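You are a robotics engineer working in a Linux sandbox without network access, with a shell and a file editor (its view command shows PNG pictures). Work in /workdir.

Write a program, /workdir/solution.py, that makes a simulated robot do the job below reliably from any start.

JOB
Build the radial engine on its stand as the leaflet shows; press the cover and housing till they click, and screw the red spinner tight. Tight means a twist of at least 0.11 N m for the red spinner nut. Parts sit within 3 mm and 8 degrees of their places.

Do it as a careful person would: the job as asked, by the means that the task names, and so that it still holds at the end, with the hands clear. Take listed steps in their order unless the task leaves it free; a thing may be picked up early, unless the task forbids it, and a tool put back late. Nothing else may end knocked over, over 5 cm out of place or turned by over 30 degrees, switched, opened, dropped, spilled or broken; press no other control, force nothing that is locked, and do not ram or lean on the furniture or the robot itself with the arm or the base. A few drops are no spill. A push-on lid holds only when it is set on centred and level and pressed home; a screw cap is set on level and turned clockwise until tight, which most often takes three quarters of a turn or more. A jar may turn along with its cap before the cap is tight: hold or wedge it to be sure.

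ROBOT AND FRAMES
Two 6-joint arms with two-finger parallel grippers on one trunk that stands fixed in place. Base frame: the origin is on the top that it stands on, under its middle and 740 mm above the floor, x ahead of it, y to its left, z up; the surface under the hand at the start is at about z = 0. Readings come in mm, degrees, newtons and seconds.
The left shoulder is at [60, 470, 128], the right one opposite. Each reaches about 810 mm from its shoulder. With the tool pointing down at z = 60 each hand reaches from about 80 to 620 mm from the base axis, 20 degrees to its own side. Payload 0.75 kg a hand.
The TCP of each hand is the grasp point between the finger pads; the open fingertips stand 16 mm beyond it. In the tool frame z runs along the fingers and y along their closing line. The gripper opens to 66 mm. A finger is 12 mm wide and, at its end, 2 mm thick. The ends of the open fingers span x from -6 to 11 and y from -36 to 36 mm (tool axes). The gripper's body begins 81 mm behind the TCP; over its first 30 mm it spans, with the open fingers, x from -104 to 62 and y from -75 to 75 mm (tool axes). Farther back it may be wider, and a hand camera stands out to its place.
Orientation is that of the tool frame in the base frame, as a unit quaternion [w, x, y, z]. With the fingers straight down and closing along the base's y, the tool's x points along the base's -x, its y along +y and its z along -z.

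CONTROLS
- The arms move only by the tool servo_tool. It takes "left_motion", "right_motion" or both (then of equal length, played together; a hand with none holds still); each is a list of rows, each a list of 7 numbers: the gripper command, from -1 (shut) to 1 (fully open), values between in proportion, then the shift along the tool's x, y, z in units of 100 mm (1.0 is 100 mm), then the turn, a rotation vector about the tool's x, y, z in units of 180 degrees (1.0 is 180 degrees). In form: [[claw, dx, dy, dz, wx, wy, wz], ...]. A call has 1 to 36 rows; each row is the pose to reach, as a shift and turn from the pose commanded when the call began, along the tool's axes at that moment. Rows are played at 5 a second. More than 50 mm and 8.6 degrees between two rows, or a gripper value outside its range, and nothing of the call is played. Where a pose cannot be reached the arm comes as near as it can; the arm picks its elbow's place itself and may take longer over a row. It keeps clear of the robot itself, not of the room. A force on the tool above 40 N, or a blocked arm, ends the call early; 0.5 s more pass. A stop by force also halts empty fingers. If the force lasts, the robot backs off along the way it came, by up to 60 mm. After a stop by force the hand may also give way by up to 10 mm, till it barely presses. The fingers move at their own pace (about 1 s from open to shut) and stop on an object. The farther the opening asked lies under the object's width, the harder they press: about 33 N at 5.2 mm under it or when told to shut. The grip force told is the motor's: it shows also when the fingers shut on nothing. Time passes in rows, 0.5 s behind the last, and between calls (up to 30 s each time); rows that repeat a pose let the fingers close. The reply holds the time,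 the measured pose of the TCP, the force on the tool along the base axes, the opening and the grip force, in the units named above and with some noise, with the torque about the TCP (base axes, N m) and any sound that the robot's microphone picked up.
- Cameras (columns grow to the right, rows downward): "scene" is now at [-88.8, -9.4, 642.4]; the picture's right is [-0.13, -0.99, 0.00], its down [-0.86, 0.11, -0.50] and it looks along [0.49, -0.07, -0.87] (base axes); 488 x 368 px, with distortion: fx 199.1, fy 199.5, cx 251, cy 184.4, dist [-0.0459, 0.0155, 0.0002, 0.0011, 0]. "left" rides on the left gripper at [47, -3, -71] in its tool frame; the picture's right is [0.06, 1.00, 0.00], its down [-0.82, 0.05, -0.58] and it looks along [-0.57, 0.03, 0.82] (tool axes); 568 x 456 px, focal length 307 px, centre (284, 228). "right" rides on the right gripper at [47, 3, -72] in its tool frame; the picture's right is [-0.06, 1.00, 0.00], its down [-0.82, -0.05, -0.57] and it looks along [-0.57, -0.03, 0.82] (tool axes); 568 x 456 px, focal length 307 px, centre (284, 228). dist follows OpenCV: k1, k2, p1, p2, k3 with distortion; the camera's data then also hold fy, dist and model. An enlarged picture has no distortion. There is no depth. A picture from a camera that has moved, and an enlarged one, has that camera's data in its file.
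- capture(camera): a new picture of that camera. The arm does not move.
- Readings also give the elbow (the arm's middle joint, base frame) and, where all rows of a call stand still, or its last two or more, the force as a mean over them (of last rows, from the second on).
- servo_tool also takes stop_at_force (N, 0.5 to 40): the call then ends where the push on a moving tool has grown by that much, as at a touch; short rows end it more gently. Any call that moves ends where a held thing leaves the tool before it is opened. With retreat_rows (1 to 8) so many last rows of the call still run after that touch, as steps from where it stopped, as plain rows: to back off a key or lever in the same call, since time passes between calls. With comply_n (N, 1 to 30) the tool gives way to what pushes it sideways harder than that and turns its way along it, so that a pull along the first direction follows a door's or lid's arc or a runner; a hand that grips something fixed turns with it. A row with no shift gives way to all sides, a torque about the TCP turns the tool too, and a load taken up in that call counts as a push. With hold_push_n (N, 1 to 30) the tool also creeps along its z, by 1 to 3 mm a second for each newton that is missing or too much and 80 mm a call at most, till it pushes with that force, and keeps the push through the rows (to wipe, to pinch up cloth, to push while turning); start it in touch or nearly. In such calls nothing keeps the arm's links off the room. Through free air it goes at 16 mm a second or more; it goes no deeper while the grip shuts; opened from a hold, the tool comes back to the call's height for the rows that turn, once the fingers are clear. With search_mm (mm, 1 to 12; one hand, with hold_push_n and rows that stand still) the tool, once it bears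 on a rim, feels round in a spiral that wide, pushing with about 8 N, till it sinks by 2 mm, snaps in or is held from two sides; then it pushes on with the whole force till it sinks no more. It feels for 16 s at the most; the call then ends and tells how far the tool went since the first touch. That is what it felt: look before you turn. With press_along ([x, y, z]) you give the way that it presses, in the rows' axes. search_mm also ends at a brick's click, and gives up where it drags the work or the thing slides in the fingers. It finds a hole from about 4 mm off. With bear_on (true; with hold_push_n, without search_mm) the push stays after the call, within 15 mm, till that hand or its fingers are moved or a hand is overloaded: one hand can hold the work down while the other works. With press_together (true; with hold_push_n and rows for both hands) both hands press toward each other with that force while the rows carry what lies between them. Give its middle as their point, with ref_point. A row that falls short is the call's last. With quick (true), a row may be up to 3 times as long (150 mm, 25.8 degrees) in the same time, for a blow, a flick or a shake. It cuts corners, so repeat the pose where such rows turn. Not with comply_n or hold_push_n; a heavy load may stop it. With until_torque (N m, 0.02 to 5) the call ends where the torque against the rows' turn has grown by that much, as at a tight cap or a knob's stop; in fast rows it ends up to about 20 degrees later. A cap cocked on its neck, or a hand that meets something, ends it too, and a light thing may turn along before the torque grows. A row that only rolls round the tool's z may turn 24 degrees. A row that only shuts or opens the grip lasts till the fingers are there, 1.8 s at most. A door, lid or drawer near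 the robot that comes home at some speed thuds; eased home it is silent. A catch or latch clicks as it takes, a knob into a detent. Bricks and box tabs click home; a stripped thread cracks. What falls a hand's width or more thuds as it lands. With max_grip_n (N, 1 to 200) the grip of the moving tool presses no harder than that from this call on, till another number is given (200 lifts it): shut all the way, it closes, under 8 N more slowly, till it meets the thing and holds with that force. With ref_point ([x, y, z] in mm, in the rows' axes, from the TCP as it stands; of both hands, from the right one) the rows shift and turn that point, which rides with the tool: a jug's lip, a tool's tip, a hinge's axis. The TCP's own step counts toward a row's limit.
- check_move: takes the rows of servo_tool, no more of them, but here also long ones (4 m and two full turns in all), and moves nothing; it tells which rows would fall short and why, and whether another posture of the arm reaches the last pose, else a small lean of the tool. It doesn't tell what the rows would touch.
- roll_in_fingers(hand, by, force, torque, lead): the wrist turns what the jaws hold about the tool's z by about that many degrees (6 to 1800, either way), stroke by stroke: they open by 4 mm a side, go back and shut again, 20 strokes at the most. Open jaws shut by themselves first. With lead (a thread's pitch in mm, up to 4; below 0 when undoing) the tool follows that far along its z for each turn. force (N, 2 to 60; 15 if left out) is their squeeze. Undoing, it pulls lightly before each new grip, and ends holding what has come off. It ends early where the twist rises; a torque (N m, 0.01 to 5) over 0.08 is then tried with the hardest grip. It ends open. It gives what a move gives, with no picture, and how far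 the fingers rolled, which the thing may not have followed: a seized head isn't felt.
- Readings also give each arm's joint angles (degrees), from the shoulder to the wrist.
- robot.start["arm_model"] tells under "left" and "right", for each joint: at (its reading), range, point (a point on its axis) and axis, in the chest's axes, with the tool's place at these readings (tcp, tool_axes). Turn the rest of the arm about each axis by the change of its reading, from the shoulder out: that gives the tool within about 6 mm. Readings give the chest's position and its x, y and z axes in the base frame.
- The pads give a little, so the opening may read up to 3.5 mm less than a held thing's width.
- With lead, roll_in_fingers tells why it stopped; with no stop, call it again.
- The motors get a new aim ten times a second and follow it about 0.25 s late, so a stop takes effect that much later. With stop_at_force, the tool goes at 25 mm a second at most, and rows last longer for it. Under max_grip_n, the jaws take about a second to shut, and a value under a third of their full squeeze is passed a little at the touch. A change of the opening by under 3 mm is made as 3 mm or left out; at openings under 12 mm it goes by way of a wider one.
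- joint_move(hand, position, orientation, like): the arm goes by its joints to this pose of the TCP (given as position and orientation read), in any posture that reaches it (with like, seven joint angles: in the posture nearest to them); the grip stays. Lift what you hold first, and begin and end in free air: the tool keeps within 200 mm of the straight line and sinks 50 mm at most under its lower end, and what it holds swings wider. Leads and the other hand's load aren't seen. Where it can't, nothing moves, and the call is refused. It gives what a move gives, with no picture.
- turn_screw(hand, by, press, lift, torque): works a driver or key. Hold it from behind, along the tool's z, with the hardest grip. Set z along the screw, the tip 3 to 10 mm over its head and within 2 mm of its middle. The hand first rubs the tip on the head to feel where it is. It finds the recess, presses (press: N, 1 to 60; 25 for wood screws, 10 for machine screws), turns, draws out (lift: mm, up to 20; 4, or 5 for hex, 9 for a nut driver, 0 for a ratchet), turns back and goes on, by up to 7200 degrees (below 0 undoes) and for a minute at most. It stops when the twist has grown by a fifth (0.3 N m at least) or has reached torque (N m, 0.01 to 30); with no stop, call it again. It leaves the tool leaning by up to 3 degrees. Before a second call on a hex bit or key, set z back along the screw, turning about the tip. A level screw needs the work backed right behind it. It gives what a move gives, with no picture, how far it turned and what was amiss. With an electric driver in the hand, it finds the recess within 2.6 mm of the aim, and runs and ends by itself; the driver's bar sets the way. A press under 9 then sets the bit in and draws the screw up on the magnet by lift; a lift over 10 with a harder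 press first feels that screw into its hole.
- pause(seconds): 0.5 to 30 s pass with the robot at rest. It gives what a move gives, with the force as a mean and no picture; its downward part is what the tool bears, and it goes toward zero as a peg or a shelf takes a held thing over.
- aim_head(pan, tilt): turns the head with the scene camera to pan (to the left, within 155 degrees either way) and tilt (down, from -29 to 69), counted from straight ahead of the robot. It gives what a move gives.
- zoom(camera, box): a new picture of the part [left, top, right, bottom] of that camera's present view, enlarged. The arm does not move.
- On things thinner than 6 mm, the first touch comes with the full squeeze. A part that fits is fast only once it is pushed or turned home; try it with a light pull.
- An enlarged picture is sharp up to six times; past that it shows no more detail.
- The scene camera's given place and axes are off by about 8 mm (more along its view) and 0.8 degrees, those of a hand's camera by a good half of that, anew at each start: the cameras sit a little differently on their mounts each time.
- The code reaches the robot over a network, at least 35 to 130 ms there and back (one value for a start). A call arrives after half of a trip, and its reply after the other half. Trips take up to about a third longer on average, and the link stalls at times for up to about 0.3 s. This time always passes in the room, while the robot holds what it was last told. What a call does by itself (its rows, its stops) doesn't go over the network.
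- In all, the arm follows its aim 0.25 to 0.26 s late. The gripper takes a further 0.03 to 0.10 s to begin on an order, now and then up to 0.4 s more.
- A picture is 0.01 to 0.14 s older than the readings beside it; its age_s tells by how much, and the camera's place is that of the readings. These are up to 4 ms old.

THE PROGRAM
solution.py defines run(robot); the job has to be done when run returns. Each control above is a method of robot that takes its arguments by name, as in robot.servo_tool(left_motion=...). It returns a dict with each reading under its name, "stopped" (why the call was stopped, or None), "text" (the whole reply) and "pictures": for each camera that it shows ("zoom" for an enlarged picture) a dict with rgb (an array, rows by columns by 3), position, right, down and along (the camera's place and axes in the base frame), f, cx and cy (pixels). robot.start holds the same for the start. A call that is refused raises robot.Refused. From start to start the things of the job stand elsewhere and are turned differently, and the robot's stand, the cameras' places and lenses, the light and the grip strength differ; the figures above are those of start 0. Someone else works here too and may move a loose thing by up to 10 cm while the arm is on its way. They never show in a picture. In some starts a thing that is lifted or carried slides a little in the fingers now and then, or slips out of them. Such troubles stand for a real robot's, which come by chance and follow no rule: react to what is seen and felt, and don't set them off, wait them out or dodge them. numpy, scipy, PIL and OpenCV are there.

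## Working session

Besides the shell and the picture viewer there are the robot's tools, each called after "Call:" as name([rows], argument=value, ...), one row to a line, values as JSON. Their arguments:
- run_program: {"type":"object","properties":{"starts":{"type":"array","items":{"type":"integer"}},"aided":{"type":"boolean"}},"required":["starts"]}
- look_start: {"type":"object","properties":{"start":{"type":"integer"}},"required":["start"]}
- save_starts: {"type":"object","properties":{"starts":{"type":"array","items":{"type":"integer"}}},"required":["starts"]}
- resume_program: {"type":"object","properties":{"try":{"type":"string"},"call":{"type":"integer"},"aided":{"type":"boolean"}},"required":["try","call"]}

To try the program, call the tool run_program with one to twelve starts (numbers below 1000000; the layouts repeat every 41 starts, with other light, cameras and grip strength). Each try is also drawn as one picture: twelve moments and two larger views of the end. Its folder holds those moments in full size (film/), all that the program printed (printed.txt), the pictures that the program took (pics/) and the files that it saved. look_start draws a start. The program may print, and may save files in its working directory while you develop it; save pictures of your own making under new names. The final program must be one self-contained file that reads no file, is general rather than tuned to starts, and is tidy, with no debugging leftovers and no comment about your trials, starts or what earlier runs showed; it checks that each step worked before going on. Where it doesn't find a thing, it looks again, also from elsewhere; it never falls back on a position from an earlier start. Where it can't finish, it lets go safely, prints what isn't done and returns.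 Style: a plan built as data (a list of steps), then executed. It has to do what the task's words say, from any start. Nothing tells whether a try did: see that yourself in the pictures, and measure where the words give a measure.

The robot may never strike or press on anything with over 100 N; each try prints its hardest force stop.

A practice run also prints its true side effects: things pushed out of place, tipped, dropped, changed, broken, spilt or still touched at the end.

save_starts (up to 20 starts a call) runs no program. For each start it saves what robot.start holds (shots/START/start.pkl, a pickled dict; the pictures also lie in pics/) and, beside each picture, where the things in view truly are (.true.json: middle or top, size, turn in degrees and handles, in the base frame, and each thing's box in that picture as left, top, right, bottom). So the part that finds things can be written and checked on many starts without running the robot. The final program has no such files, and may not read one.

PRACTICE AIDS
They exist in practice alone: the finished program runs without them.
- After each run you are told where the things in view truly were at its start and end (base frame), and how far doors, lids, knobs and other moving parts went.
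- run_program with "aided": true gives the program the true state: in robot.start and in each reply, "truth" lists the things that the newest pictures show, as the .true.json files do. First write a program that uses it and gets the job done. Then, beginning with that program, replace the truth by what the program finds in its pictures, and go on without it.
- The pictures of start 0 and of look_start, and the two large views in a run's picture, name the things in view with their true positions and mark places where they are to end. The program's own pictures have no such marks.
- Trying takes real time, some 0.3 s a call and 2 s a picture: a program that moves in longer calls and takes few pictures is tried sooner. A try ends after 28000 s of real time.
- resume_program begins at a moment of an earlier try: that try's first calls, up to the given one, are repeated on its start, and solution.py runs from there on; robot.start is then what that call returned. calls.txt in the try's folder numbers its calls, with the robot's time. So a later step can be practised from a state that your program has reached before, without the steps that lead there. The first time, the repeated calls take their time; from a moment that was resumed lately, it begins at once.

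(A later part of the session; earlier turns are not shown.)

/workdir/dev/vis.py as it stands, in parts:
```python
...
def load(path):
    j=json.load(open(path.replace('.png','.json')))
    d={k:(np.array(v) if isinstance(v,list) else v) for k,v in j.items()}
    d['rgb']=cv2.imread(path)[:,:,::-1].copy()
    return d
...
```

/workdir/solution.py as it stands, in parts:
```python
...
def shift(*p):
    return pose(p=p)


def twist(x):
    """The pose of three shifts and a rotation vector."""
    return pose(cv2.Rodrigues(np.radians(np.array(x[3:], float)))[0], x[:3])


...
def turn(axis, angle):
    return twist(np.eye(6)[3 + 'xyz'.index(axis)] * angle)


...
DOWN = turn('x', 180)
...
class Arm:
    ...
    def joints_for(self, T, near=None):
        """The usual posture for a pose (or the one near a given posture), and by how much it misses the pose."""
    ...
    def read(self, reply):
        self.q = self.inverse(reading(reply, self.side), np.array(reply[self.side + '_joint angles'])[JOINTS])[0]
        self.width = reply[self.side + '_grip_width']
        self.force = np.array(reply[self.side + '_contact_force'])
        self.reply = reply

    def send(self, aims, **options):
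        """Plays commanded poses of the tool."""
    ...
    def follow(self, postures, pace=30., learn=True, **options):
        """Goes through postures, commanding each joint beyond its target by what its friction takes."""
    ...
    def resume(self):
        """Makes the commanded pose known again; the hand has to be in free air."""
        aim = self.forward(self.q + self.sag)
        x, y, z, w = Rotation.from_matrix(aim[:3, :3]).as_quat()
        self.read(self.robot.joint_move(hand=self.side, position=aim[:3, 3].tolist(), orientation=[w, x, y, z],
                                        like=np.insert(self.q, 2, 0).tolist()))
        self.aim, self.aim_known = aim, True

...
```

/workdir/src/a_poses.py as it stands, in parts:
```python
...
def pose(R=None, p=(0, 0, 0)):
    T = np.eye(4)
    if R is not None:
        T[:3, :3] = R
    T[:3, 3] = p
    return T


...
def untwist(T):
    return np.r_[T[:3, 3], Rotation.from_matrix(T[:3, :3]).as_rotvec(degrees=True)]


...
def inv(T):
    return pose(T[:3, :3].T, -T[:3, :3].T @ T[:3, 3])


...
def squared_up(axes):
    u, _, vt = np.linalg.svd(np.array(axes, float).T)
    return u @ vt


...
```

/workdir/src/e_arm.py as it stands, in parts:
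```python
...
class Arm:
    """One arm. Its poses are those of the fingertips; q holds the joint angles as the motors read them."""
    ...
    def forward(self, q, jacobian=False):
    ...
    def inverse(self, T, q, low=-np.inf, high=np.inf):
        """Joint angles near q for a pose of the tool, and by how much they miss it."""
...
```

```bash
cd /workdir && cat > dev/an8c.py <<'EOF'
from lib import *
class R: pass
r=R(); r.start=pickle.load(open('shots/4/start.pkl','rb')); a=Arm(r,'left')
log=pickle.load(open('runs/008_start4/log.pkl','rb'))
def H(R):
    r=Rotation.from_matrix(R); out={'none':R}
    for s in (.01,.005,.002): out[f'quat{s}']=Rotation.from_quat(np.round(r.as_quat()/s)*s).as_matrix()
    for o in ('xyz','XYZ','zyx','ZYZ','zxy','yxz'):
        for s in (1,.5,np.degrees(.01)): out[f'eul{o}{s:.2f}']=Rotation.from_euler(o,np.round(r.as_euler(o,degrees=True)/s)*s,degrees=True).as_matrix()
    out['rv']=Rotation.from_rotvec(np.round(r.as_rotvec(),2)).as_matrix()
    out['mat']=squared_up(np.round(R,2).T)
    return out
res={}
for l in log:
    C=a.forward(l[1])
    for k,Rq in H(C[:3,:3]).items(): res.setdefault(k,[]).append(a.inverse(pose(Rq,C[:3,3]),l[2])[0]-l[2])
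for k,v in res.items():
    v=np.array(v); print(k,v[10:23].std(0),v[45:59].std(0),v[75:83].std(0),v[84:].std(0))
EOF
python dev/an8c.py
```

```text
none [0.06 0.1  0.08 0.09 0.21 0.12] [0.06 0.09 0.08 0.09 0.16 0.09] [0.05 0.13 0.25 0.11 0.25 0.13] [0.09 0.13 0.25 0.16 0.14 0.11]
quat0.01 [0.09 0.22 0.33 0.18 0.43 0.23] [0.09 0.18 0.32 0.24 0.44 0.23] [0.2  0.22 0.34 0.43 0.39 0.28] [0.17 0.21 0.48 0.35 0.44 0.29]
quat0.005 [0.09 0.11 0.17 0.23 0.24 0.35] [0.06 0.13 0.23 0.17 0.27 0.09] [0.07 0.18 0.32 0.21 0.35 0.26] [0.13 0.19 0.34 0.33 0.29 0.26]
quat0.002 [0.07 0.08 0.08 0.12 0.18 0.13] [0.07 0.09 0.06 0.12 0.18 0.11] [0.06 0.15 0.25 0.13 0.27 0.16] [0.09 0.12 0.24 0.15 0.15 0.16]
eulxyz1.00 [0.15 0.2  0.31 0.34 0.41 0.34] [0.09 0.24 0.39 0.3  0.46 0.28] [0.14 0.26 0.41 0.34 0.48 0.29] [0.14 0.14 0.23 0.31 0.15 0.3 ]
eulxyz0.50 [0.11 0.15 0.21 0.2  0.31 0.23] [0.09 0.14 0.2  0.21 0.29 0.23] [0.11 0.18 0.32 0.23 0.38 0.25] [0.1  0.13 0.22 0.24 0.14 0.24]
eulxyz0.57 [0.11 0.12 0.19 0.21 0.26 0.26] [0.08 0.14 0.23 0.17 0.3  0.22] [0.08 0.14 0.36 0.15 0.35 0.3 ] [0.13 0.14 0.35 0.22 0.25 0.29]
eulXYZ1.00 [0.13 0.19 0.29 0.35 0.39 0.33] [0.13 0.22 0.33 0.37 0.48 0.36] [0.09 0.19 0.34 0.26 0.39 0.4 ] [0.19 0.17 0.24 0.39 0.42 0.36]
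eulXYZ0.50 [0.08 0.17 0.24 0.17 0.38 0.18] [0.08 0.15 0.19 0.17 0.28 0.23] [0.09 0.18 0.39 0.17 0.4  0.28] [0.14 0.17 0.22 0.3  0.21 0.22]
eulXYZ0.57 [0.12 0.16 0.23 0.21 0.34 0.29] [0.07 0.16 0.2  0.16 0.38 0.16] [0.1  0.21 0.36 0.23 0.45 0.22] [0.08 0.14 0.27 0.14 0.22 0.23]
eulzyx1.00 [0.13 0.19 0.29 0.35 0.39 0.33] [0.13 0.22 0.33 0.37 0.48 0.36] [0.09 0.19 0.34 0.26 0.39 0.4 ] [0.19 0.17 0.24 0.39 0.42 0.36]
eulzyx0.50 [0.08 0.17 0.24 0.17 0.38 0.18] [0.08 0.15 0.19 0.17 0.28 0.23] [0.09 0.18 0.39 0.17 0.4  0.28] [0.14 0.17 0.22 0.3  0.21 0.22]
eulzyx0.57 [0.12 0.16 0.23 0.21 0.34 0.29] [0.07 0.16 0.2  0.16 0.38 0.16] [0.1  0.21 0.36 0.23 0.45 0.22] [0.08 0.14 0.27 0.14 0.22 0.23]
eulZYZ1.00 [0.07 0.14 0.32 0.08 0.34 0.46] [0.06 0.24 0.37 0.09 0.46 0.14] [0.1  0.26 0.41 0.25 0.54 0.36] [0.13 0.27 0.44 0.27 0.44 0.43]
eulZYZ0.50 [0.06 0.14 0.17 0.1  0.27 0.21] [0.05 0.14 0.2  0.09 0.29 0.13] [0.07 0.11 0.27 0.11 0.23 0.23] [0.1  0.13 0.19 0.17 0.2  0.26]
eulZYZ0.57 [0.06 0.13 0.21 0.1  0.3  0.32] [0.06 0.15 0.18 0.09 0.29 0.26] [0.08 0.07 0.28 0.13 0.24 0.38] [0.09 0.1  0.26 0.15 0.2  0.22]
eulzxy1.00 [0.13 0.19 0.29 0.35 0.39 0.24] [0.11 0.23 0.39 0.3  0.51 0.2 ] [0.1  0.19 0.34 0.27 0.39 0.24] [0.21 0.27 0.44 0.44 0.42 0.35]
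eulzxy0.50 [0.09 0.17 0.2  0.2  0.36 0.14] [0.06 0.14 0.22 0.15 0.23 0.1 ] [0.11 0.14 0.35 0.25 0.35 0.23] [0.13 0.13 0.24 0.25 0.23 0.24]
eulzxy0.57 [0.1  0.12 0.17 0.22 0.25 0.15] [0.08 0.12 0.17 0.19 0.29 0.1 ] [0.06 0.18 0.22 0.17 0.3  0.21] [0.06 0.14 0.31 0.13 0.3  0.15]
eulyxz1.00 [0.15 0.2  0.31 0.36 0.41 0.3 ] [0.09 0.24 0.39 0.29 0.46 0.19] [0.15 0.27 0.42 0.37 0.49 0.5 ] [0.14 0.14 0.23 0.31 0.15 0.33]
eulyxz0.50 [0.08 0.14 0.21 0.17 0.31 0.23] [0.08 0.14 0.2  0.2  0.29 0.13] [0.08 0.19 0.34 0.24 0.4  0.22] [0.1  0.13 0.21 0.22 0.14 0.22]
eulyxz0.57 [0.1  0.15 0.21 0.19 0.34 0.3 ] [0.07 0.15 0.18 0.16 0.29 0.13] [0.08 0.13 0.33 0.16 0.35 0.15] [0.12 0.12 0.29 0.22 0.26 0.2 ]
rv [0.06 0.12 0.19 0.16 0.27 0.14] [0.05 0.14 0.17 0.11 0.28 0.17] [0.08 0.08 0.24 0.13 0.23 0.18] [0.12 0.16 0.27 0.22 0.36 0.12]
mat [0.08 0.1  0.13 0.13 0.21 0.16] [0.06 0.13 0.13 0.11 0.29 0.1 ] [0.06 0.12 0.26 0.12 0.25 0.19] [0.09 0.11 0.3  0.18 0.23 0.21]
```

```bash
cd /workdir && cat > dev/x3.py <<'EOF'
import pickle
def run(robot):
    a=Arm(robot,'left'); b=Arm(robot,'right')
    b.resume(); b.follow([b.joints_for(shift(260,-600,260)@turn('z',150)@DOWN)[0]])
    a.resume(); T=shift(350,60,120)@turn('z',125)@turn('y',10)@DOWN
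    a.follow([a.joints_for(T)[0]])
    log=[]
    def go(tag,x):
        C=a.aim@twist(np.array(x,float)); a.send([C]*4); log.append((tag,C,{k:v for k,v in a.reply.items() if k.startswith('left')}))
    for k in range(5): go('null',[0]*6)
    for d in [1]*20+[-1]*30+[1]*10: go('x',[.3*d,0,0,0,0,0])
    for d in [-1]*20+[1]*40: go('z',[0,0,.5*d,0,0,0])
    for d in [1]*25+[-1]*35+[1]*10: go('ry',[0,0,0,0,.1*d,0])
    for d in [1]*15+[-1]*15: go('rz',[0,0,0,0,0,.1*d])
    pickle.dump(log,open('log.pkl','wb'))
EOF
cat src/[a-e]_*.py dev/x3.py > solution.py
cat > dev/an9.py <<'EOF'
from lib import *
class R: pass
r=R(); r.start=pickle.load(open('shots/4/start.pkl','rb')); a=Arm(r,'left')
log=pickle.load(open(sys.argv[1]+'/log.pkl','rb'))
Q,C,TAU=[],[],[]
for tag,Cm,m in log:
    a.read(m); Q.append(a.q); C.append(a.inverse(Cm,a.q)[0]); J=a.forward(a.q,True)[1]
    TAU.append(-(J[:3].T@np.array(m['left_mean force'])/1000+J[3:].T@np.array(m['left_moment'])/200))
Q,C,TAU=map(np.array,(Q,C,TAU))
im=np.full((1000,1600,3),255,np.uint8); x=20+np.arange(len(Q))*6.9
for row,(j,kp) in enumerate(((1,265),(2,227),(4,37),(5,10.4))):
    oy=125+250*row; est=np.degrees(TAU[:,j]/kp); est+=np.mean(C[:,j]-Q[:,j]-est)
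    for arr,col in ((C[:,j],(0,0,0)),(Q[:,j],(0,0,255)),(Q[:,j]+est,(0,170,0))):
        P=np.c_[x,oy-(arr-(C[:,j].mean()+Q[:,j].mean())/2)*(55,55,45,70)[row]].astype(int); cv2.polylines(im,[P],False,col,1)
        for p in P: cv2.circle(im,tuple(map(int,p)),1,col,-1)
cv2.imwrite('m.png',im)
EOF
```

```text
(no output)
```

Call:
run_program(starts=[4])

```text
start 4: the program ran to its end; ended at 323 s after 229 calls; force stops 0; side effects: none; picture: runs/009_start4/film.png
truly, at the start (base frame, mm): finned cylinder middle [538.0, 364.0, 16.0], turned 163.0 degrees; finned cylinder middle [508.0, 436.0, 17.0], turned 108.0 degrees; finned cylinder middle [413.0, 204.0, 18.0], turned -143.0 degrees; finned cylinder middle [382.0, 363.0, 18.0], turned -166.0 degrees; finned cylinder middle [331.0, 286.0, 18.0], turned -18.0 degrees; finned cylinder middle [341.0, 172.0, 18.0], turned 73.0 degrees; finned cylinder middle [243.0, 363.0, 18.0], turned 142.0 degrees; planet gear middle [344.0, -107.0, 12.0], turned -44.0 degrees; planet gear middle [485.0, -283.0, 12.0], turned -131.0 degrees; planet gear middle [381.0, -337.0, 12.0], turned 159.0 degrees; planet gear middle [343.0, -394.0, 12.0], turned -96.0 degrees; wooden propeller middle [244.0, -371.0, 12.0], turned 84.0 degrees; crankcase cover middle [445.0, -190.0, 18.0], turned -90.0 degrees; blue gear housing middle [499.0, -369.0, 37.0], turned -123.0 degrees; red spinner nut middle [213.0, 264.0, 21.0], turned -16.0 degrees; engine stand middle [372.0, 15.0, 40.0], turned -90.0 degrees
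truly, at the end (base frame, mm): finned cylinder middle [538.0, 364.0, 16.0], turned 163.0 degrees; finned cylinder middle [508.0, 436.0, 17.0], turned 108.0 degrees; finned cylinder middle [413.0, 204.0, 18.0], turned -143.0 degrees; finned cylinder middle [382.0, 363.0, 18.0], turned -166.0 degrees; finned cylinder middle [331.0, 286.0, 18.0], turned -18.0 degrees; finned cylinder middle [341.0, 172.0, 18.0], turned 73.0 degrees; finned cylinder middle [243.0, 363.0, 18.0], turned 142.0 degrees; planet gear middle [344.0, -107.0, 12.0], turned -44.0 degrees; planet gear middle [485.0, -283.0, 12.0], turned -131.0 degrees; planet gear middle [381.0, -337.0, 12.0], turned 159.0 degrees; planet gear middle [343.0, -394.0, 12.0], turned -96.0 degrees; wooden propeller middle [244.0, -371.0, 12.0], turned 84.0 degrees; crankcase cover middle [445.0, -190.0, 18.0], turned -90.0 degrees; blue gear housing middle [499.0, -369.0, 37.0], turned -123.0 degrees; red spinner nut middle [213.0, 264.0, 21.0], turned -16.0 degrees; engine stand middle [372.0, 15.0, 40.0], turned -90.0 degrees
```

```bash
cd /workdir && rm -f m.png; python dev/an9.py runs/009_start4
```

```text
(no output)
```

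View /workdir/m.png

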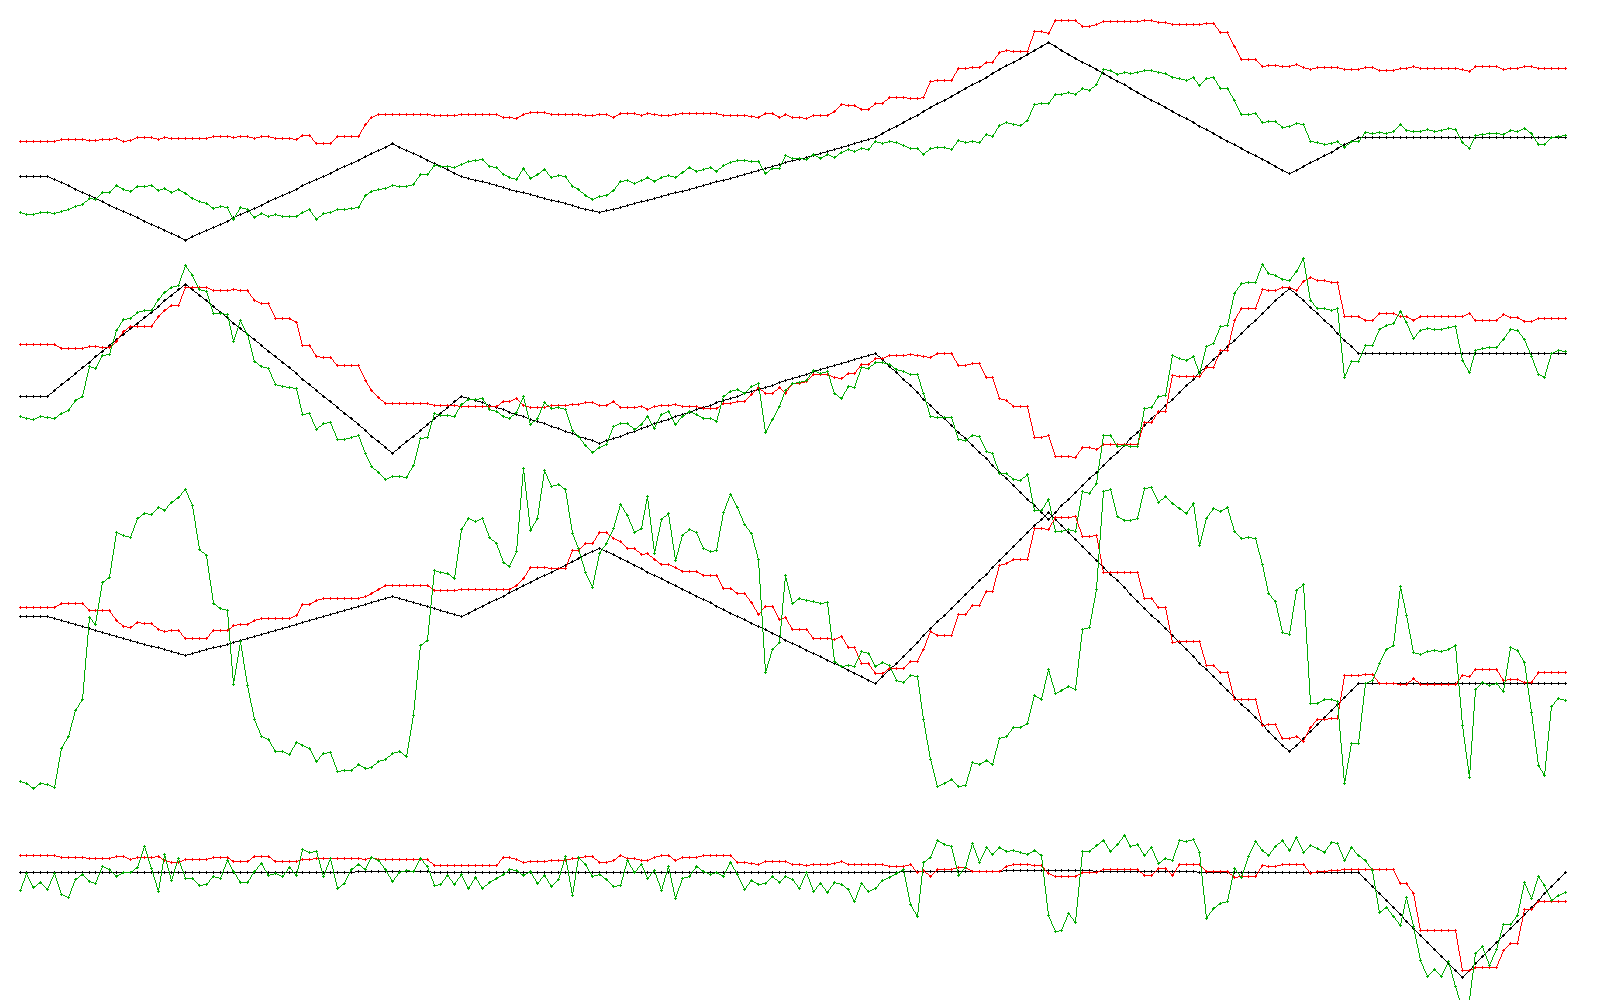

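```bash
cd /workdir && cat >> dev/an9.py <<'EOF'
for i in list(range(32,56))+list(range(100,124)):
    print(log[i][0],'dTCP',untwist(inv(a.forward(Q[i-1]))@a.forward(Q[i]))[[0,1,2,4]],'off',(C[i]-Q[i])[[1,2,4]],'tau',TAU[i,[1,2]],end=' | ' if i%2==0 else '\n')
for i in range(195,225):
    print(log[i][0],(Q[i]-Q[194])[3:],log[i][2]['left_orientation'],TAU[i,[1,2]],end=' | ' if i%2 else '\n')
EOF
python dev/an9.py runs/009_start4
```

```text
x dTCP [-0.08 -0.06  0.01 -0.  ] off [-1.42 -0.69 -0.34] tau [-0.9  -0.48] | x dTCP [0. 0. 0. 0.] off [-1.36 -0.8  -0.29] tau [-1.07 -1.46]
x dTCP [-0.63 -0.21 -1.12 -0.1 ] off [-1.28 -0.71 -0.36] tau [-1.68 -2.68] | x dTCP [-0.15  0.02 -0.08 -0.  ] off [-1.24 -0.75 -0.35] tau [-1.48 -2.8 ]
x dTCP [0. 0. 0. 0.] off [-1.18 -0.86 -0.31] tau [-1.67 -2.96] | x dTCP [-1.46  0.   -1.61 -0.31] off [-1.09 -0.69 -0.25] tau [-1.35 -3.07]
x dTCP [0. 0. 0. 0.] off [-1.03 -0.79 -0.21] tau [-1.55 -3.18] | x dTCP [0. 0. 0. 0.] off [-0.98 -0.89 -0.17] tau [-1.57 -3.25]
x dTCP [-0.07 -0.   -0.49  0.  ] off [-0.9  -0.93 -0.21] tau [-1.49 -3.08] | x dTCP [-1.22  0.03 -1.44 -0.1 ] off [-0.91 -0.62 -0.41] tau [-1.43 -3.31]
x dTCP [0. 0. 0. 0.] off [-0.85 -0.72 -0.36] tau [-1.22 -3.22] | x dTCP [-0.91 -0.04 -2.19 -0.26] off [-0.65 -0.63 -0.4 ] tau [-1.35 -3.59]
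x dTCP [-0.03 -0.   -0.2  -0.  ] off [-0.59 -0.7  -0.39] tau [-0.87 -3.06] | x dTCP [0. 0. 0. 0.] off [-0.53 -0.81 -0.35] tau [-0.75 -2.96]
x dTCP [-0.53 -0.04  0.38 -0.  ] off [-0.6  -0.76 -0.32] tau [-1.15 -3.64] | x dTCP [0. 0. 0. 0.] off [-0.54 -0.87 -0.27] tau [-1.11 -3.61]
x dTCP [0. 0. 0. 0.] off [-0.48 -0.97 -0.23] tau [-1.02 -3.51] | x dTCP [0. 0. 0. 0.] off [-0.42 -1.07 -0.18] tau [-0.92 -3.35]
x dTCP [-0.97  0.12  0.65 -0.  ] off [-0.6  -0.9  -0.18] tau [-1.01 -3.51] | x dTCP [-0.58 -0.18  0.19 -0.  ] off [-0.66 -0.82 -0.19] tau [-1.23 -3.72]
x dTCP [-0.3   0.19 -0.26 -0.  ] off [-0.65 -0.8  -0.23] tau [-1.25 -3.71] | x dTCP [-0.21  0.02 -0.47 -0.  ] off [-0.6  -0.79 -0.29] tau [-1.22 -3.72]
x dTCP [0. 0. 0. 0.] off [-0.54 -0.9  -0.24] tau [-1.01 -3.52] | x dTCP [0. 0. 0. 0.] off [-0.6  -0.79 -0.29] tau [-1.09 -3.55]
z dTCP [0. 0. 0. 0.] off [-1.28  0.06 -0.61] tau [0.42 1.  ] | z dTCP [0. 0. 0. 0.] off [-1.25  0.1  -0.68] tau [0.08 0.79]
z dTCP [-0.65  0.04 -0.   -0.26] off [-1.17  0.06 -0.47] tau [0.84 2.2 ] | z dTCP [0. 0. 0. 0.] off [-1.13  0.1  -0.54] tau [1.05 2.62]
z dTCP [-0.12  0.25  0.32 -0.05] off [-1.11  0.09 -0.51] tau [1.18 2.54] | z dTCP [0. 0. 0. 0.] off [-1.07  0.13 -0.59] tau [1.17 2.25]
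z dTCP [-0.16 -0.03  0.43 -0.11] off [-1.02  0.06 -0.45] tau [1.21 2.31] | z dTCP [-0.26 -0.23  0.45 -0.15] off [-0.97 -0.03 -0.27] tau [1.27 1.98]
z dTCP [0.23 0.03 0.06 0.15] off [-0.99  0.11 -0.53] tau [-0.   -1.11] | z dTCP [0. 0. 0. 0.] off [-0.96  0.15 -0.6 ] tau [ 0.45 -0.21]
z dTCP [-0.59 -0.04 -0.01 -0.26] off [-0.87  0.09 -0.38] tau [0.69 0.31] | z dTCP [-0.29  0.05 -0.05 -0.  ] off [-0.88  0.23 -0.51] tau [1.49 1.91]
z dTCP [-0.09  0.03  0.32 -0.15] off [-0.78  0.09 -0.31] tau [1.56 1.71] | z dTCP [0. 0. 0. 0.] off [-0.75  0.13 -0.39] tau [1.54 1.76]
z dTCP [ 0.08  0.06 -0.01  0.  ] off [-0.7   0.14 -0.45] tau [1.56 1.78] | z dTCP [ 0.11 -0.05  1.2  -0.  ] off [-0.72  0.05 -0.33] tau [1.74 1.99]
z dTCP [0. 0. 0. 0.] off [-0.69  0.08 -0.41] tau [1.4  1.76] | z dTCP [0. 0. 0. 0.] off [-0.65  0.12 -0.48] tau [1.67 1.94]
z dTCP [-0.25 -0.09  0.35 -0.  ] off [-0.69  0.22 -0.54] tau [1.16 0.56] | z dTCP [0.24 0.06 0.97 0.15] off [-0.78  0.28 -0.66] tau [0.99 0.32]
z dTCP [-0.31 -0.01  0.35 -0.15] off [-0.72  0.21 -0.5 ] tau [1.28 0.71] | z dTCP [0. 0. 0. 0.] off [-0.68  0.25 -0.57] tau [1.15 0.65]
z dTCP [-0.48  0.02  0.18 -0.26] off [-0.58  0.13 -0.3 ] tau [1.71 1.52] | z dTCP [0. 0. 0. 0.] off [-0.55  0.17 -0.38] tau [1.61 1.44]
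rz [-0.    0.03  0.  ] [0.064, 0.463, 0.883, -0.034] [-0.49 -0.12] | rz [-0.    0.03  0.  ] [0.064, 0.463, 0.883, -0.034] [-0.55 -0.12]
rz [-0.22 -0.18  0.  ] [0.066, 0.464, 0.883, -0.033] [-0.2   0.55] | rz [-0.22 -0.18  0.  ] [0.066, 0.464, 0.883, -0.033] [-0.26  0.8 ]
rz [-0.22 -0.18  0.  ] [0.066, 0.464, 0.883, -0.033] [-0.1   0.94] | rz [-0.1  -0.21 -0.2 ] [0.066, 0.465, 0.882, -0.034] [0.33 2.1 ]
rz [-0.1  -0.21 -0.2 ] [0.066, 0.465, 0.882, -0.034] [-0.25  1.29] | rz [-0.03 -0.08 -0.33] [0.065, 0.466, 0.882, -0.034] [-0.43  0.38]
rz [-0.04 -0.21 -0.87] [0.066, 0.47, 0.88, -0.034] [-0.32  0.71] | rz [-0.04 -0.21 -0.87] [0.066, 0.47, 0.88, -0.034] [-0.16  0.84]
rz [-0.04 -0.21 -0.87] [0.066, 0.47, 0.88, -0.034] [-0.28  0.79] | rz [-0.04 -0.21 -0.87] [0.066, 0.47, 0.88, -0.034] [-0.21  0.81]
rz [-0.04 -0.21 -0.87] [0.066, 0.47, 0.88, -0.034] [-0.03  0.96] | rz [-0.04 -0.21 -0.87] [0.066, 0.47, 0.88, -0.034] [-0.12  0.98]
rz [ 0.1   0.01 -1.44] [0.064, 0.474, 0.877, -0.034] [-1.18 -1.44] | rz [ 0.11 -0.02 -1.44] [0.064, 0.474, 0.877, -0.034] [-1.5  -2.56]
rz [-0.11  0.13 -1.39] [0.064, 0.474, 0.877, -0.032] [-0.78 -0.46] | rz [-0.11  0.13 -1.39] [0.064, 0.474, 0.877, -0.032] [-0.73 -0.3 ]
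rz [-0.11  0.13 -1.39] [0.064, 0.474, 0.877, -0.032] [-0.58 -0.28] | rz [-0.11  0.13 -1.39] [0.064, 0.474, 0.877, -0.032] [-0.62 -0.29]
rz [ 0.03 -0.13 -1.16] [0.065, 0.472, 0.879, -0.034] [-0.45 -0.1 ] | rz [ 0.03 -0.1  -1.05] [0.065, 0.471, 0.879, -0.034] [-0.22  0.82]
rz [ 0.03 -0.1  -1.05] [0.065, 0.471, 0.879, -0.034] [-0.27  0.74] | rz [-0.07 -0.15 -0.56] [0.066, 0.468, 0.881, -0.034] [-0.2   0.38]
rz [-0.07 -0.15 -0.56] [0.066, 0.468, 0.881, -0.034] [-0.62 -0.8 ] | rz [-0.08  0.07 -0.46] [0.064, 0.467, 0.881, -0.033] [-1.37 -2.33]
rz [-0.08  0.07 -0.46] [0.064, 0.467, 0.881, -0.033] [-1.45 -2.56] | rz [-0.08  0.07 -0.46] [0.064, 0.467, 0.881, -0.033] [-0.81 -0.85]
rz [-0.08  0.07 -0.46] [0.064, 0.467, 0.881, -0.033] [-0.75 -0.62] | rz [-0.08  0.07 -0.46] [0.064, 0.467, 0.881, -0.033] [-0.68 -0.65]
```

```bash
cd /workdir && cat > dev/x4.py <<'EOF'
import pickle
np.set_printoptions(precision=2,suppress=True,linewidth=200)
def run(robot):
    a=Arm(robot,'left'); b=Arm(robot,'right')
    b.resume(); b.follow([b.joints_for(shift(260,-600,260)@turn('z',150)@DOWN)[0]])
    a.resume(); T=shift(350,60,120)@turn('z',125)@turn('y',10)@DOWN
    a.follow([a.joints_for(T)[0]])
    C0=a.aim.copy(); out=[]
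    def stroke(C,back,n):
        B=C@twist(np.array(back,float))
        a.send([B,B]+[C@twist(np.array(back,float)*(1-k/n)) for k in range(1,n+1)]+[C])
        return untwist(inv(C)@a.forward(a.q))
    def jm(C):
        x,y,z,w=Rotation.from_matrix(C[:3,:3]).as_quat()
        a.read(robot.joint_move(hand='left',position=C[:3,3].tolist(),orientation=[w,x,y,z],like=np.insert(a.q,2,0).tolist())); a.aim=C
    for name,back,n in (('up',[0,0,-20,0,0,0],2),('up',[0,0,-20,0,0,0],10),('diag',[-6,8,-20,0,0,0],2),('diag',[-6,8,-20,0,0,0],10),('diag2',[6,8,-25,0,0,0],5),('rot',[-6,8,-20,2,2,2],5),('jm',[-6,8,-20,2,2,2],0)):
        for mode in ('same','ramp'):
            E=[]
            for k in range(9):
                C=C0@shift(*(np.array([.3,.3,0])*k*(mode=='ramp')))
                if n: E.append(stroke(C,back,n))
                else:
                    jm(C@twist(np.array(back,float))); jm(C); a.read(robot.pause(seconds=.5)); E.append(untwist(inv(C)@a.forward(a.q)))
            E=np.array(E)[1:]; print(name,n,mode,'mean',E.mean(0),'std',E.std(0),'x',E[:,0],'y',E[:,1])
EOF
cat src/[a-e]_*.py dev/x4.py > solution.py
```

```text
(no output)
```

Call:
run_program(starts=[4], aided=true)

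```text
start 4: the program ran to its end; ended at 314 s after 166 calls; force stops 0; side effects: none; picture: runs/010_start4/film.png
truly, at the start (base frame, mm): finned cylinder middle [538.0, 364.0, 16.0], turned 163.0 degrees; finned cylinder middle [508.0, 436.0, 17.0], turned 108.0 degrees; finned cylinder middle [413.0, 204.0, 18.0], turned -143.0 degrees; finned cylinder middle [382.0, 363.0, 18.0], turned -166.0 degrees; finned cylinder middle [331.0, 286.0, 18.0], turned -18.0 degrees; finned cylinder middle [341.0, 172.0, 18.0], turned 73.0 degrees; finned cylinder middle [243.0, 363.0, 18.0], turned 142.0 degrees; planet gear middle [344.0, -107.0, 12.0], turned -44.0 degrees; planet gear middle [485.0, -283.0, 12.0], turned -131.0 degrees; planet gear middle [381.0, -337.0, 12.0], turned 159.0 degrees; planet gear middle [343.0, -394.0, 12.0], turned -96.0 degrees; wooden propeller middle [244.0, -371.0, 12.0], turned 84.0 degrees; crankcase cover middle [445.0, -190.0, 18.0], turned -90.0 degrees; blue gear housing middle [499.0, -369.0, 37.0], turned -123.0 degrees; red spinner nut middle [213.0, 264.0, 21.0], turned -16.0 degrees; engine stand middle [372.0, 15.0, 40.0], turned -90.0 degrees
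truly, at the end (base frame, mm): finned cylinder middle [538.0, 364.0, 16.0], turned 163.0 degrees; finned cylinder middle [508.0, 436.0, 17.0], turned 108.0 degrees; finned cylinder middle [413.0, 204.0, 18.0], turned -143.0 degrees; finned cylinder middle [382.0, 363.0, 18.0], turned -166.0 degrees; finned cylinder middle [331.0, 286.0, 18.0], turned -18.0 degrees; finned cylinder middle [341.0, 172.0, 18.0], turned 73.0 degrees; finned cylinder middle [243.0, 363.0, 18.0], turned 142.0 degrees; planet gear middle [344.0, -107.0, 12.0], turned -44.0 degrees; planet gear middle [485.0, -283.0, 12.0], turned -131.0 degrees; planet gear middle [381.0, -337.0, 12.0], turned 159.0 degrees; planet gear middle [343.0, -394.0, 12.0], turned -96.0 degrees; wooden propeller middle [244.0, -371.0, 12.0], turned 84.0 degrees; crankcase cover middle [445.0, -190.0, 18.0], turned -90.0 degrees; blue gear housing middle [499.0, -369.0, 37.0], turned -123.0 degrees; red spinner nut middle [213.0, 264.0, 21.0], turned -16.0 degrees; engine stand middle [372.0, 15.0, 40.0], turned -90.0 degrees
 1.67  5.06 -0.07  0.82 -0.22] std [0.72 0.12 0.81 0.04 0.13 0.07] x [1.97 3.49 1.93 0.99 1.05 2.16 1.83 1.93] y [1.65 1.64 1.51 1.72 1.47 1.76 1.81 1.78]
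up 2 ramp mean [ 2.25  0.29  5.21 -0.06  0.83 -0.06] std [0.75 0.64 0.68 0.03 0.12 0.11] x [2.32 3.19 2.5  2.51 1.31 3.29 1.72 1.13] y [ 1.3   1.02  0.74  0.39  0.08 -0.28 -0.32 -0.57]
up 10 same mean [ 2.01  1.57  5.03 -0.04  0.81 -0.03] std [0.44 0.08 0.69 0.04 0.07 0.03] x [2.1  2.59 1.75 1.3  1.62 2.49 1.78 2.47] y [1.68 1.54 1.62 1.64 1.45 1.6  1.56 1.46]
up 10 ramp mean [ 1.9   0.19  5.63 -0.01  0.83 -0.01] std [0.57 0.61 0.66 0.03 0.13 0.05] x [2.89 2.65 1.36 1.41 1.44 2.12 1.37 1.96] y [ 1.2   0.95  0.5   0.15 -0.14 -0.07 -0.38 -0.67]
diag 2 same mean [ 1.45  2.29  5.72 -0.04  0.9   0.02] std [1.08 1.42 1.71 0.04 0.12 0.05] x [ 0.75  3.17  1.48  1.23  1.99  1.94 -0.79  1.86] y [0.47 2.16 2.03 2.03 0.56 2.7  3.11 5.25]
diag 2 ramp mean [ 3.36  1.95 10.33 -0.03  1.47  0.  ] std [0.53 1.02 1.28 0.04 0.08 0.05] x [3.31 3.14 3.11 4.13 4.22 2.72 3.51 2.75] y [2.5  2.62 2.99 1.09 0.66 0.48 3.33 1.92]
diag 10 same mean [ 2.33  2.4   7.38 -0.06  1.11 -0.02] std [0.54 0.69 0.6  0.02 0.09 0.04] x [2.89 1.83 2.9  2.19 1.6  1.78 2.33 3.09] y [2.27 1.62 2.4  1.23 2.89 3.58 2.48 2.74]
diag 10 ramp mean [ 2.97  2.73  9.91 -0.07  1.43 -0.04] std [0.67 0.59 1.78 0.02 0.17 0.  ] x [2.32 2.46 2.39 2.38 3.05 3.92 3.09 4.11] y [2.79 1.8  3.03 2.32 2.61 2.8  2.52 3.98]
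diag2 5 same mean [ 5.2   2.39  7.32 -0.03  1.37  0.  ] std [0.51 0.67 0.98 0.03 0.17 0.05] x [5.65 4.85 5.88 5.73 5.06 4.51 5.44 4.49] y [3.36 1.76 1.86 2.8  2.6  1.68 3.32 1.76]
diag2 5 ramp mean [ 3.08  1.88  5.26 -0.02  0.93  0.01] std [0.42 0.49 1.28 0.02 0.11 0.06] x [2.79 2.75 3.66 3.43 3.16 3.58 2.77 2.46] y [1.5  2.06 1.42 1.93 2.26 2.86 1.78 1.23]
rot 5 same mean [ 4.35  2.25 16.76  0.08  2.19  0.09] std [0.55 0.68 0.74 0.07 0.12 0.12] x [4.07 4.42 5.08 4.01 4.51 4.89 3.2  4.58] y [2.77 1.66 2.67 1.66 3.49 2.08 2.39 1.25]
rot 5 ramp mean [ 4.27  2.56 16.14  0.12  2.05  0.03] std [0.61 0.62 0.66 0.16 0.1  0.02] x [4.94 3.91 4.73 5.   3.09 4.56 3.86 4.05] y [2.42 2.14 2.02 2.45 3.8  3.22 2.63 1.76]
jm 0 same mean [ 4.26  1.54 16.98  0.1   2.21  0.06] std [0.23 0.21 0.22 0.06 0.11 0.14] x [3.88 4.45 4.41 4.12 3.94 4.47 4.43 4.38] y [1.24 1.8  1.22 1.77 1.65 1.63 1.49 1.52]
jm 0 ramp mean [ 4.05  1.87 16.59  0.16  2.21 -0.02] std [0.31 0.32 0.25 0.16 0.07 0.08] x [4.41 4.3  4.53 4.05 3.56 3.86 3.81 3.92] y [2.09 2.32 1.63 2.08 1.31 2.18 1.77 1.62]
```

```bash
cd /workdir && cat > dev/x5.py <<'EOF'
import pickle
np.set_printoptions(precision=2,suppress=True,linewidth=200)
def run(robot):
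    a=Arm(robot,'left'); b=Arm(robot,'right')
    b.resume(); b.follow([b.joints_for(shift(260,-600,260)@turn('z',150)@DOWN)[0]])
    a.resume(); T=shift(350,60,120)@turn('z',125)@turn('y',10)@DOWN
    a.follow([a.joints_for(T)[0]])
    def jm(q):
        C=a.forward(q); x,y,z,w=Rotation.from_matrix(C[:3,:3]).as_quat()
        a.read(robot.joint_move(hand='left',position=C[:3,3].tolist(),orientation=[w,x,y,z],like=np.insert(a.q,2,0).tolist())); a.aim=C
    def sv(q): a.send([a.forward(q)]*2)
    qc=a.q+np.array([0,-1.1,-.5,0,0,0]); log=[]
    for name,mv in (('jm',jm),('sv',sv)):
        mv(qc); mv(qc)
        for j,steps in ((4,[.1]*12+[-.1]*18+[.1]*6),(3,[.1]*8+[-.1]*12+[.1]*4),(1,[.6,.3,.3,.3,.6,.6,-1.8,-.6,-.6,-.6,1.8,.6,-1.5]),(0,[.1]*8+[-.1]*14+[.1]*6),(2,[.15]*8+[-.15]*14+[.15]*6)):
            D=[]; t=a.reply['t']
            for d in steps:
                q=a.q; qc[j]+=d; mv(qc); D.append(a.q-q)
            D=np.array(D); print(name,j,round((a.reply['t']-t)/len(steps),2),'rms',np.sqrt((D**2).mean(0)),'steps',' '.join('%d'%round(100*x) for x in D[:,j]))
EOF
cat src/[a-e]_*.py dev/x5.py > solution.py
```

```text
(no output)
```

Call:
run_program(starts=[4], aided=true)

```text
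start 4: the program ran to its end; ended at 243 s after 266 calls; force stops 0; side effects: none; picture: runs/011_start4/film.png
truly, at the start (base frame, mm): finned cylinder middle [538.0, 364.0, 16.0], turned 163.0 degrees; finned cylinder middle [508.0, 436.0, 17.0], turned 108.0 degrees; finned cylinder middle [413.0, 204.0, 18.0], turned -143.0 degrees; finned cylinder middle [382.0, 363.0, 18.0], turned -166.0 degrees; finned cylinder middle [331.0, 286.0, 18.0], turned -18.0 degrees; finned cylinder middle [341.0, 172.0, 18.0], turned 73.0 degrees; finned cylinder middle [243.0, 363.0, 18.0], turned 142.0 degrees; planet gear middle [344.0, -107.0, 12.0], turned -44.0 degrees; planet gear middle [485.0, -283.0, 12.0], turned -131.0 degrees; planet gear middle [381.0, -337.0, 12.0], turned 159.0 degrees; planet gear middle [343.0, -394.0, 12.0], turned -96.0 degrees; wooden propeller middle [244.0, -371.0, 12.0], turned 84.0 degrees; crankcase cover middle [445.0, -190.0, 18.0], turned -90.0 degrees; blue gear housing middle [499.0, -369.0, 37.0], turned -123.0 degrees; red spinner nut middle [213.0, 264.0, 21.0], turned -16.0 degrees; engine stand middle [372.0, 15.0, 40.0], turned -90.0 degrees
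truly, at the end (base frame, mm): finned cylinder middle [538.0, 364.0, 16.0], turned 163.0 degrees; finned cylinder middle [508.0, 436.0, 17.0], turned 108.0 degrees; finned cylinder middle [413.0, 204.0, 18.0], turned -143.0 degrees; finned cylinder middle [382.0, 363.0, 18.0], turned -166.0 degrees; finned cylinder middle [331.0, 286.0, 18.0], turned -18.0 degrees; finned cylinder middle [341.0, 172.0, 18.0], turned 73.0 degrees; finned cylinder middle [243.0, 363.0, 18.0], turned 142.0 degrees; planet gear middle [344.0, -107.0, 12.0], turned -44.0 degrees; planet gear middle [485.0, -283.0, 12.0], turned -131.0 degrees; planet gear middle [381.0, -337.0, 12.0], turned 159.0 degrees; planet gear middle [343.0, -394.0, 12.0], turned -96.0 degrees; wooden propeller middle [244.0, -371.0, 12.0], turned 84.0 degrees; crankcase cover middle [445.0, -190.0, 18.0], turned -90.0 degrees; blue gear housing middle [499.0, -369.0, 37.0], turned -123.0 degrees; red spinner nut middle [213.0, 264.0, 21.0], turned -16.0 degrees; engine stand middle [372.0, 15.0, 40.0], turned -90.0 degrees
jm 4 0.79 rms [0.01 0.03 0.05 0.1  0.14 0.03] steps -10 52 22 0 0 14 19 0 0 3 11 0 0 0 -3 1 -1 0 0 -24 0 -37 -26 0 0 -2 -27 0 0 0 0 0 0 0 0 3
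jm 3 0.78 rms [0.01 0.03 0.05 0.2  0.07 0.05] steps 0 42 0 0 0 0 0 54 0 0 -41 0 0 0 0 -55 0 6 -6 0 0 0 0 0
jm 1 0.81 rms [0.03 0.5  0.08 0.14 0.17 0.11] steps 4 21 17 19 77 85 -32 -50 -82 -58 42 46 7
jm 0 0.79 rms [0.06 0.04 0.05 0.07 0.14 0.08] steps -5 0 0 0 10 5 13 4 0 0 0 4 0 0 -2 -3 -4 -14 -7 -5 -9 -9 -15 3 1 0 0 5
jm 2 0.78 rms [0.02 0.05 0.2  0.14 0.25 0.1 ] steps 3 0 24 25 36 3 0 -6 0 -6 13 -2 -1 -51 -2 -6 -1 2 -69 -4 2 14 -9 6 -19 9 5 22
sv 4 0.99 rms [0.02 0.03 0.08 0.09 0.25 0.05] steps -21 35 0 0 90 0 0 -1 0 4 0 33 -1 0 -9 0 8 -52 0 -15 0 -14 0 0 0 0 -39 -8 0 -71 9 0 16 0 30 0
sv 3 0.98 rms [0.02 0.03 0.04 0.13 0.11 0.07] steps 0 0 -6 -2 44 0 0 0 0 6 0 0 0 0 -28 0 0 -30 -10 0 6 0 0 0
sv 1 0.98 rms [0.02 0.44 0.14 0.06 0.25 0.06] steps -3 21 7 20 86 48 -40 -55 -52 -59 12 57 1
sv 0 0.98 rms [0.07 0.04 0.05 0.08 0.1  0.11] steps 0 4 -6 11 11 13 8 6 1 -1 1 -1 1 0 0 0 -10 -6 -20 3 -16 -14 0 0 0 0 1 -1
sv 2 0.99 rms [0.04 0.04 0.18 0.12 0.29 0.09] steps 0 6 2 34 9 8 0 28 1 -10 -1 -43 0 1 -3 -50 5 -4 -23 -25 -1 -33 0 7 2 15 11 12
```

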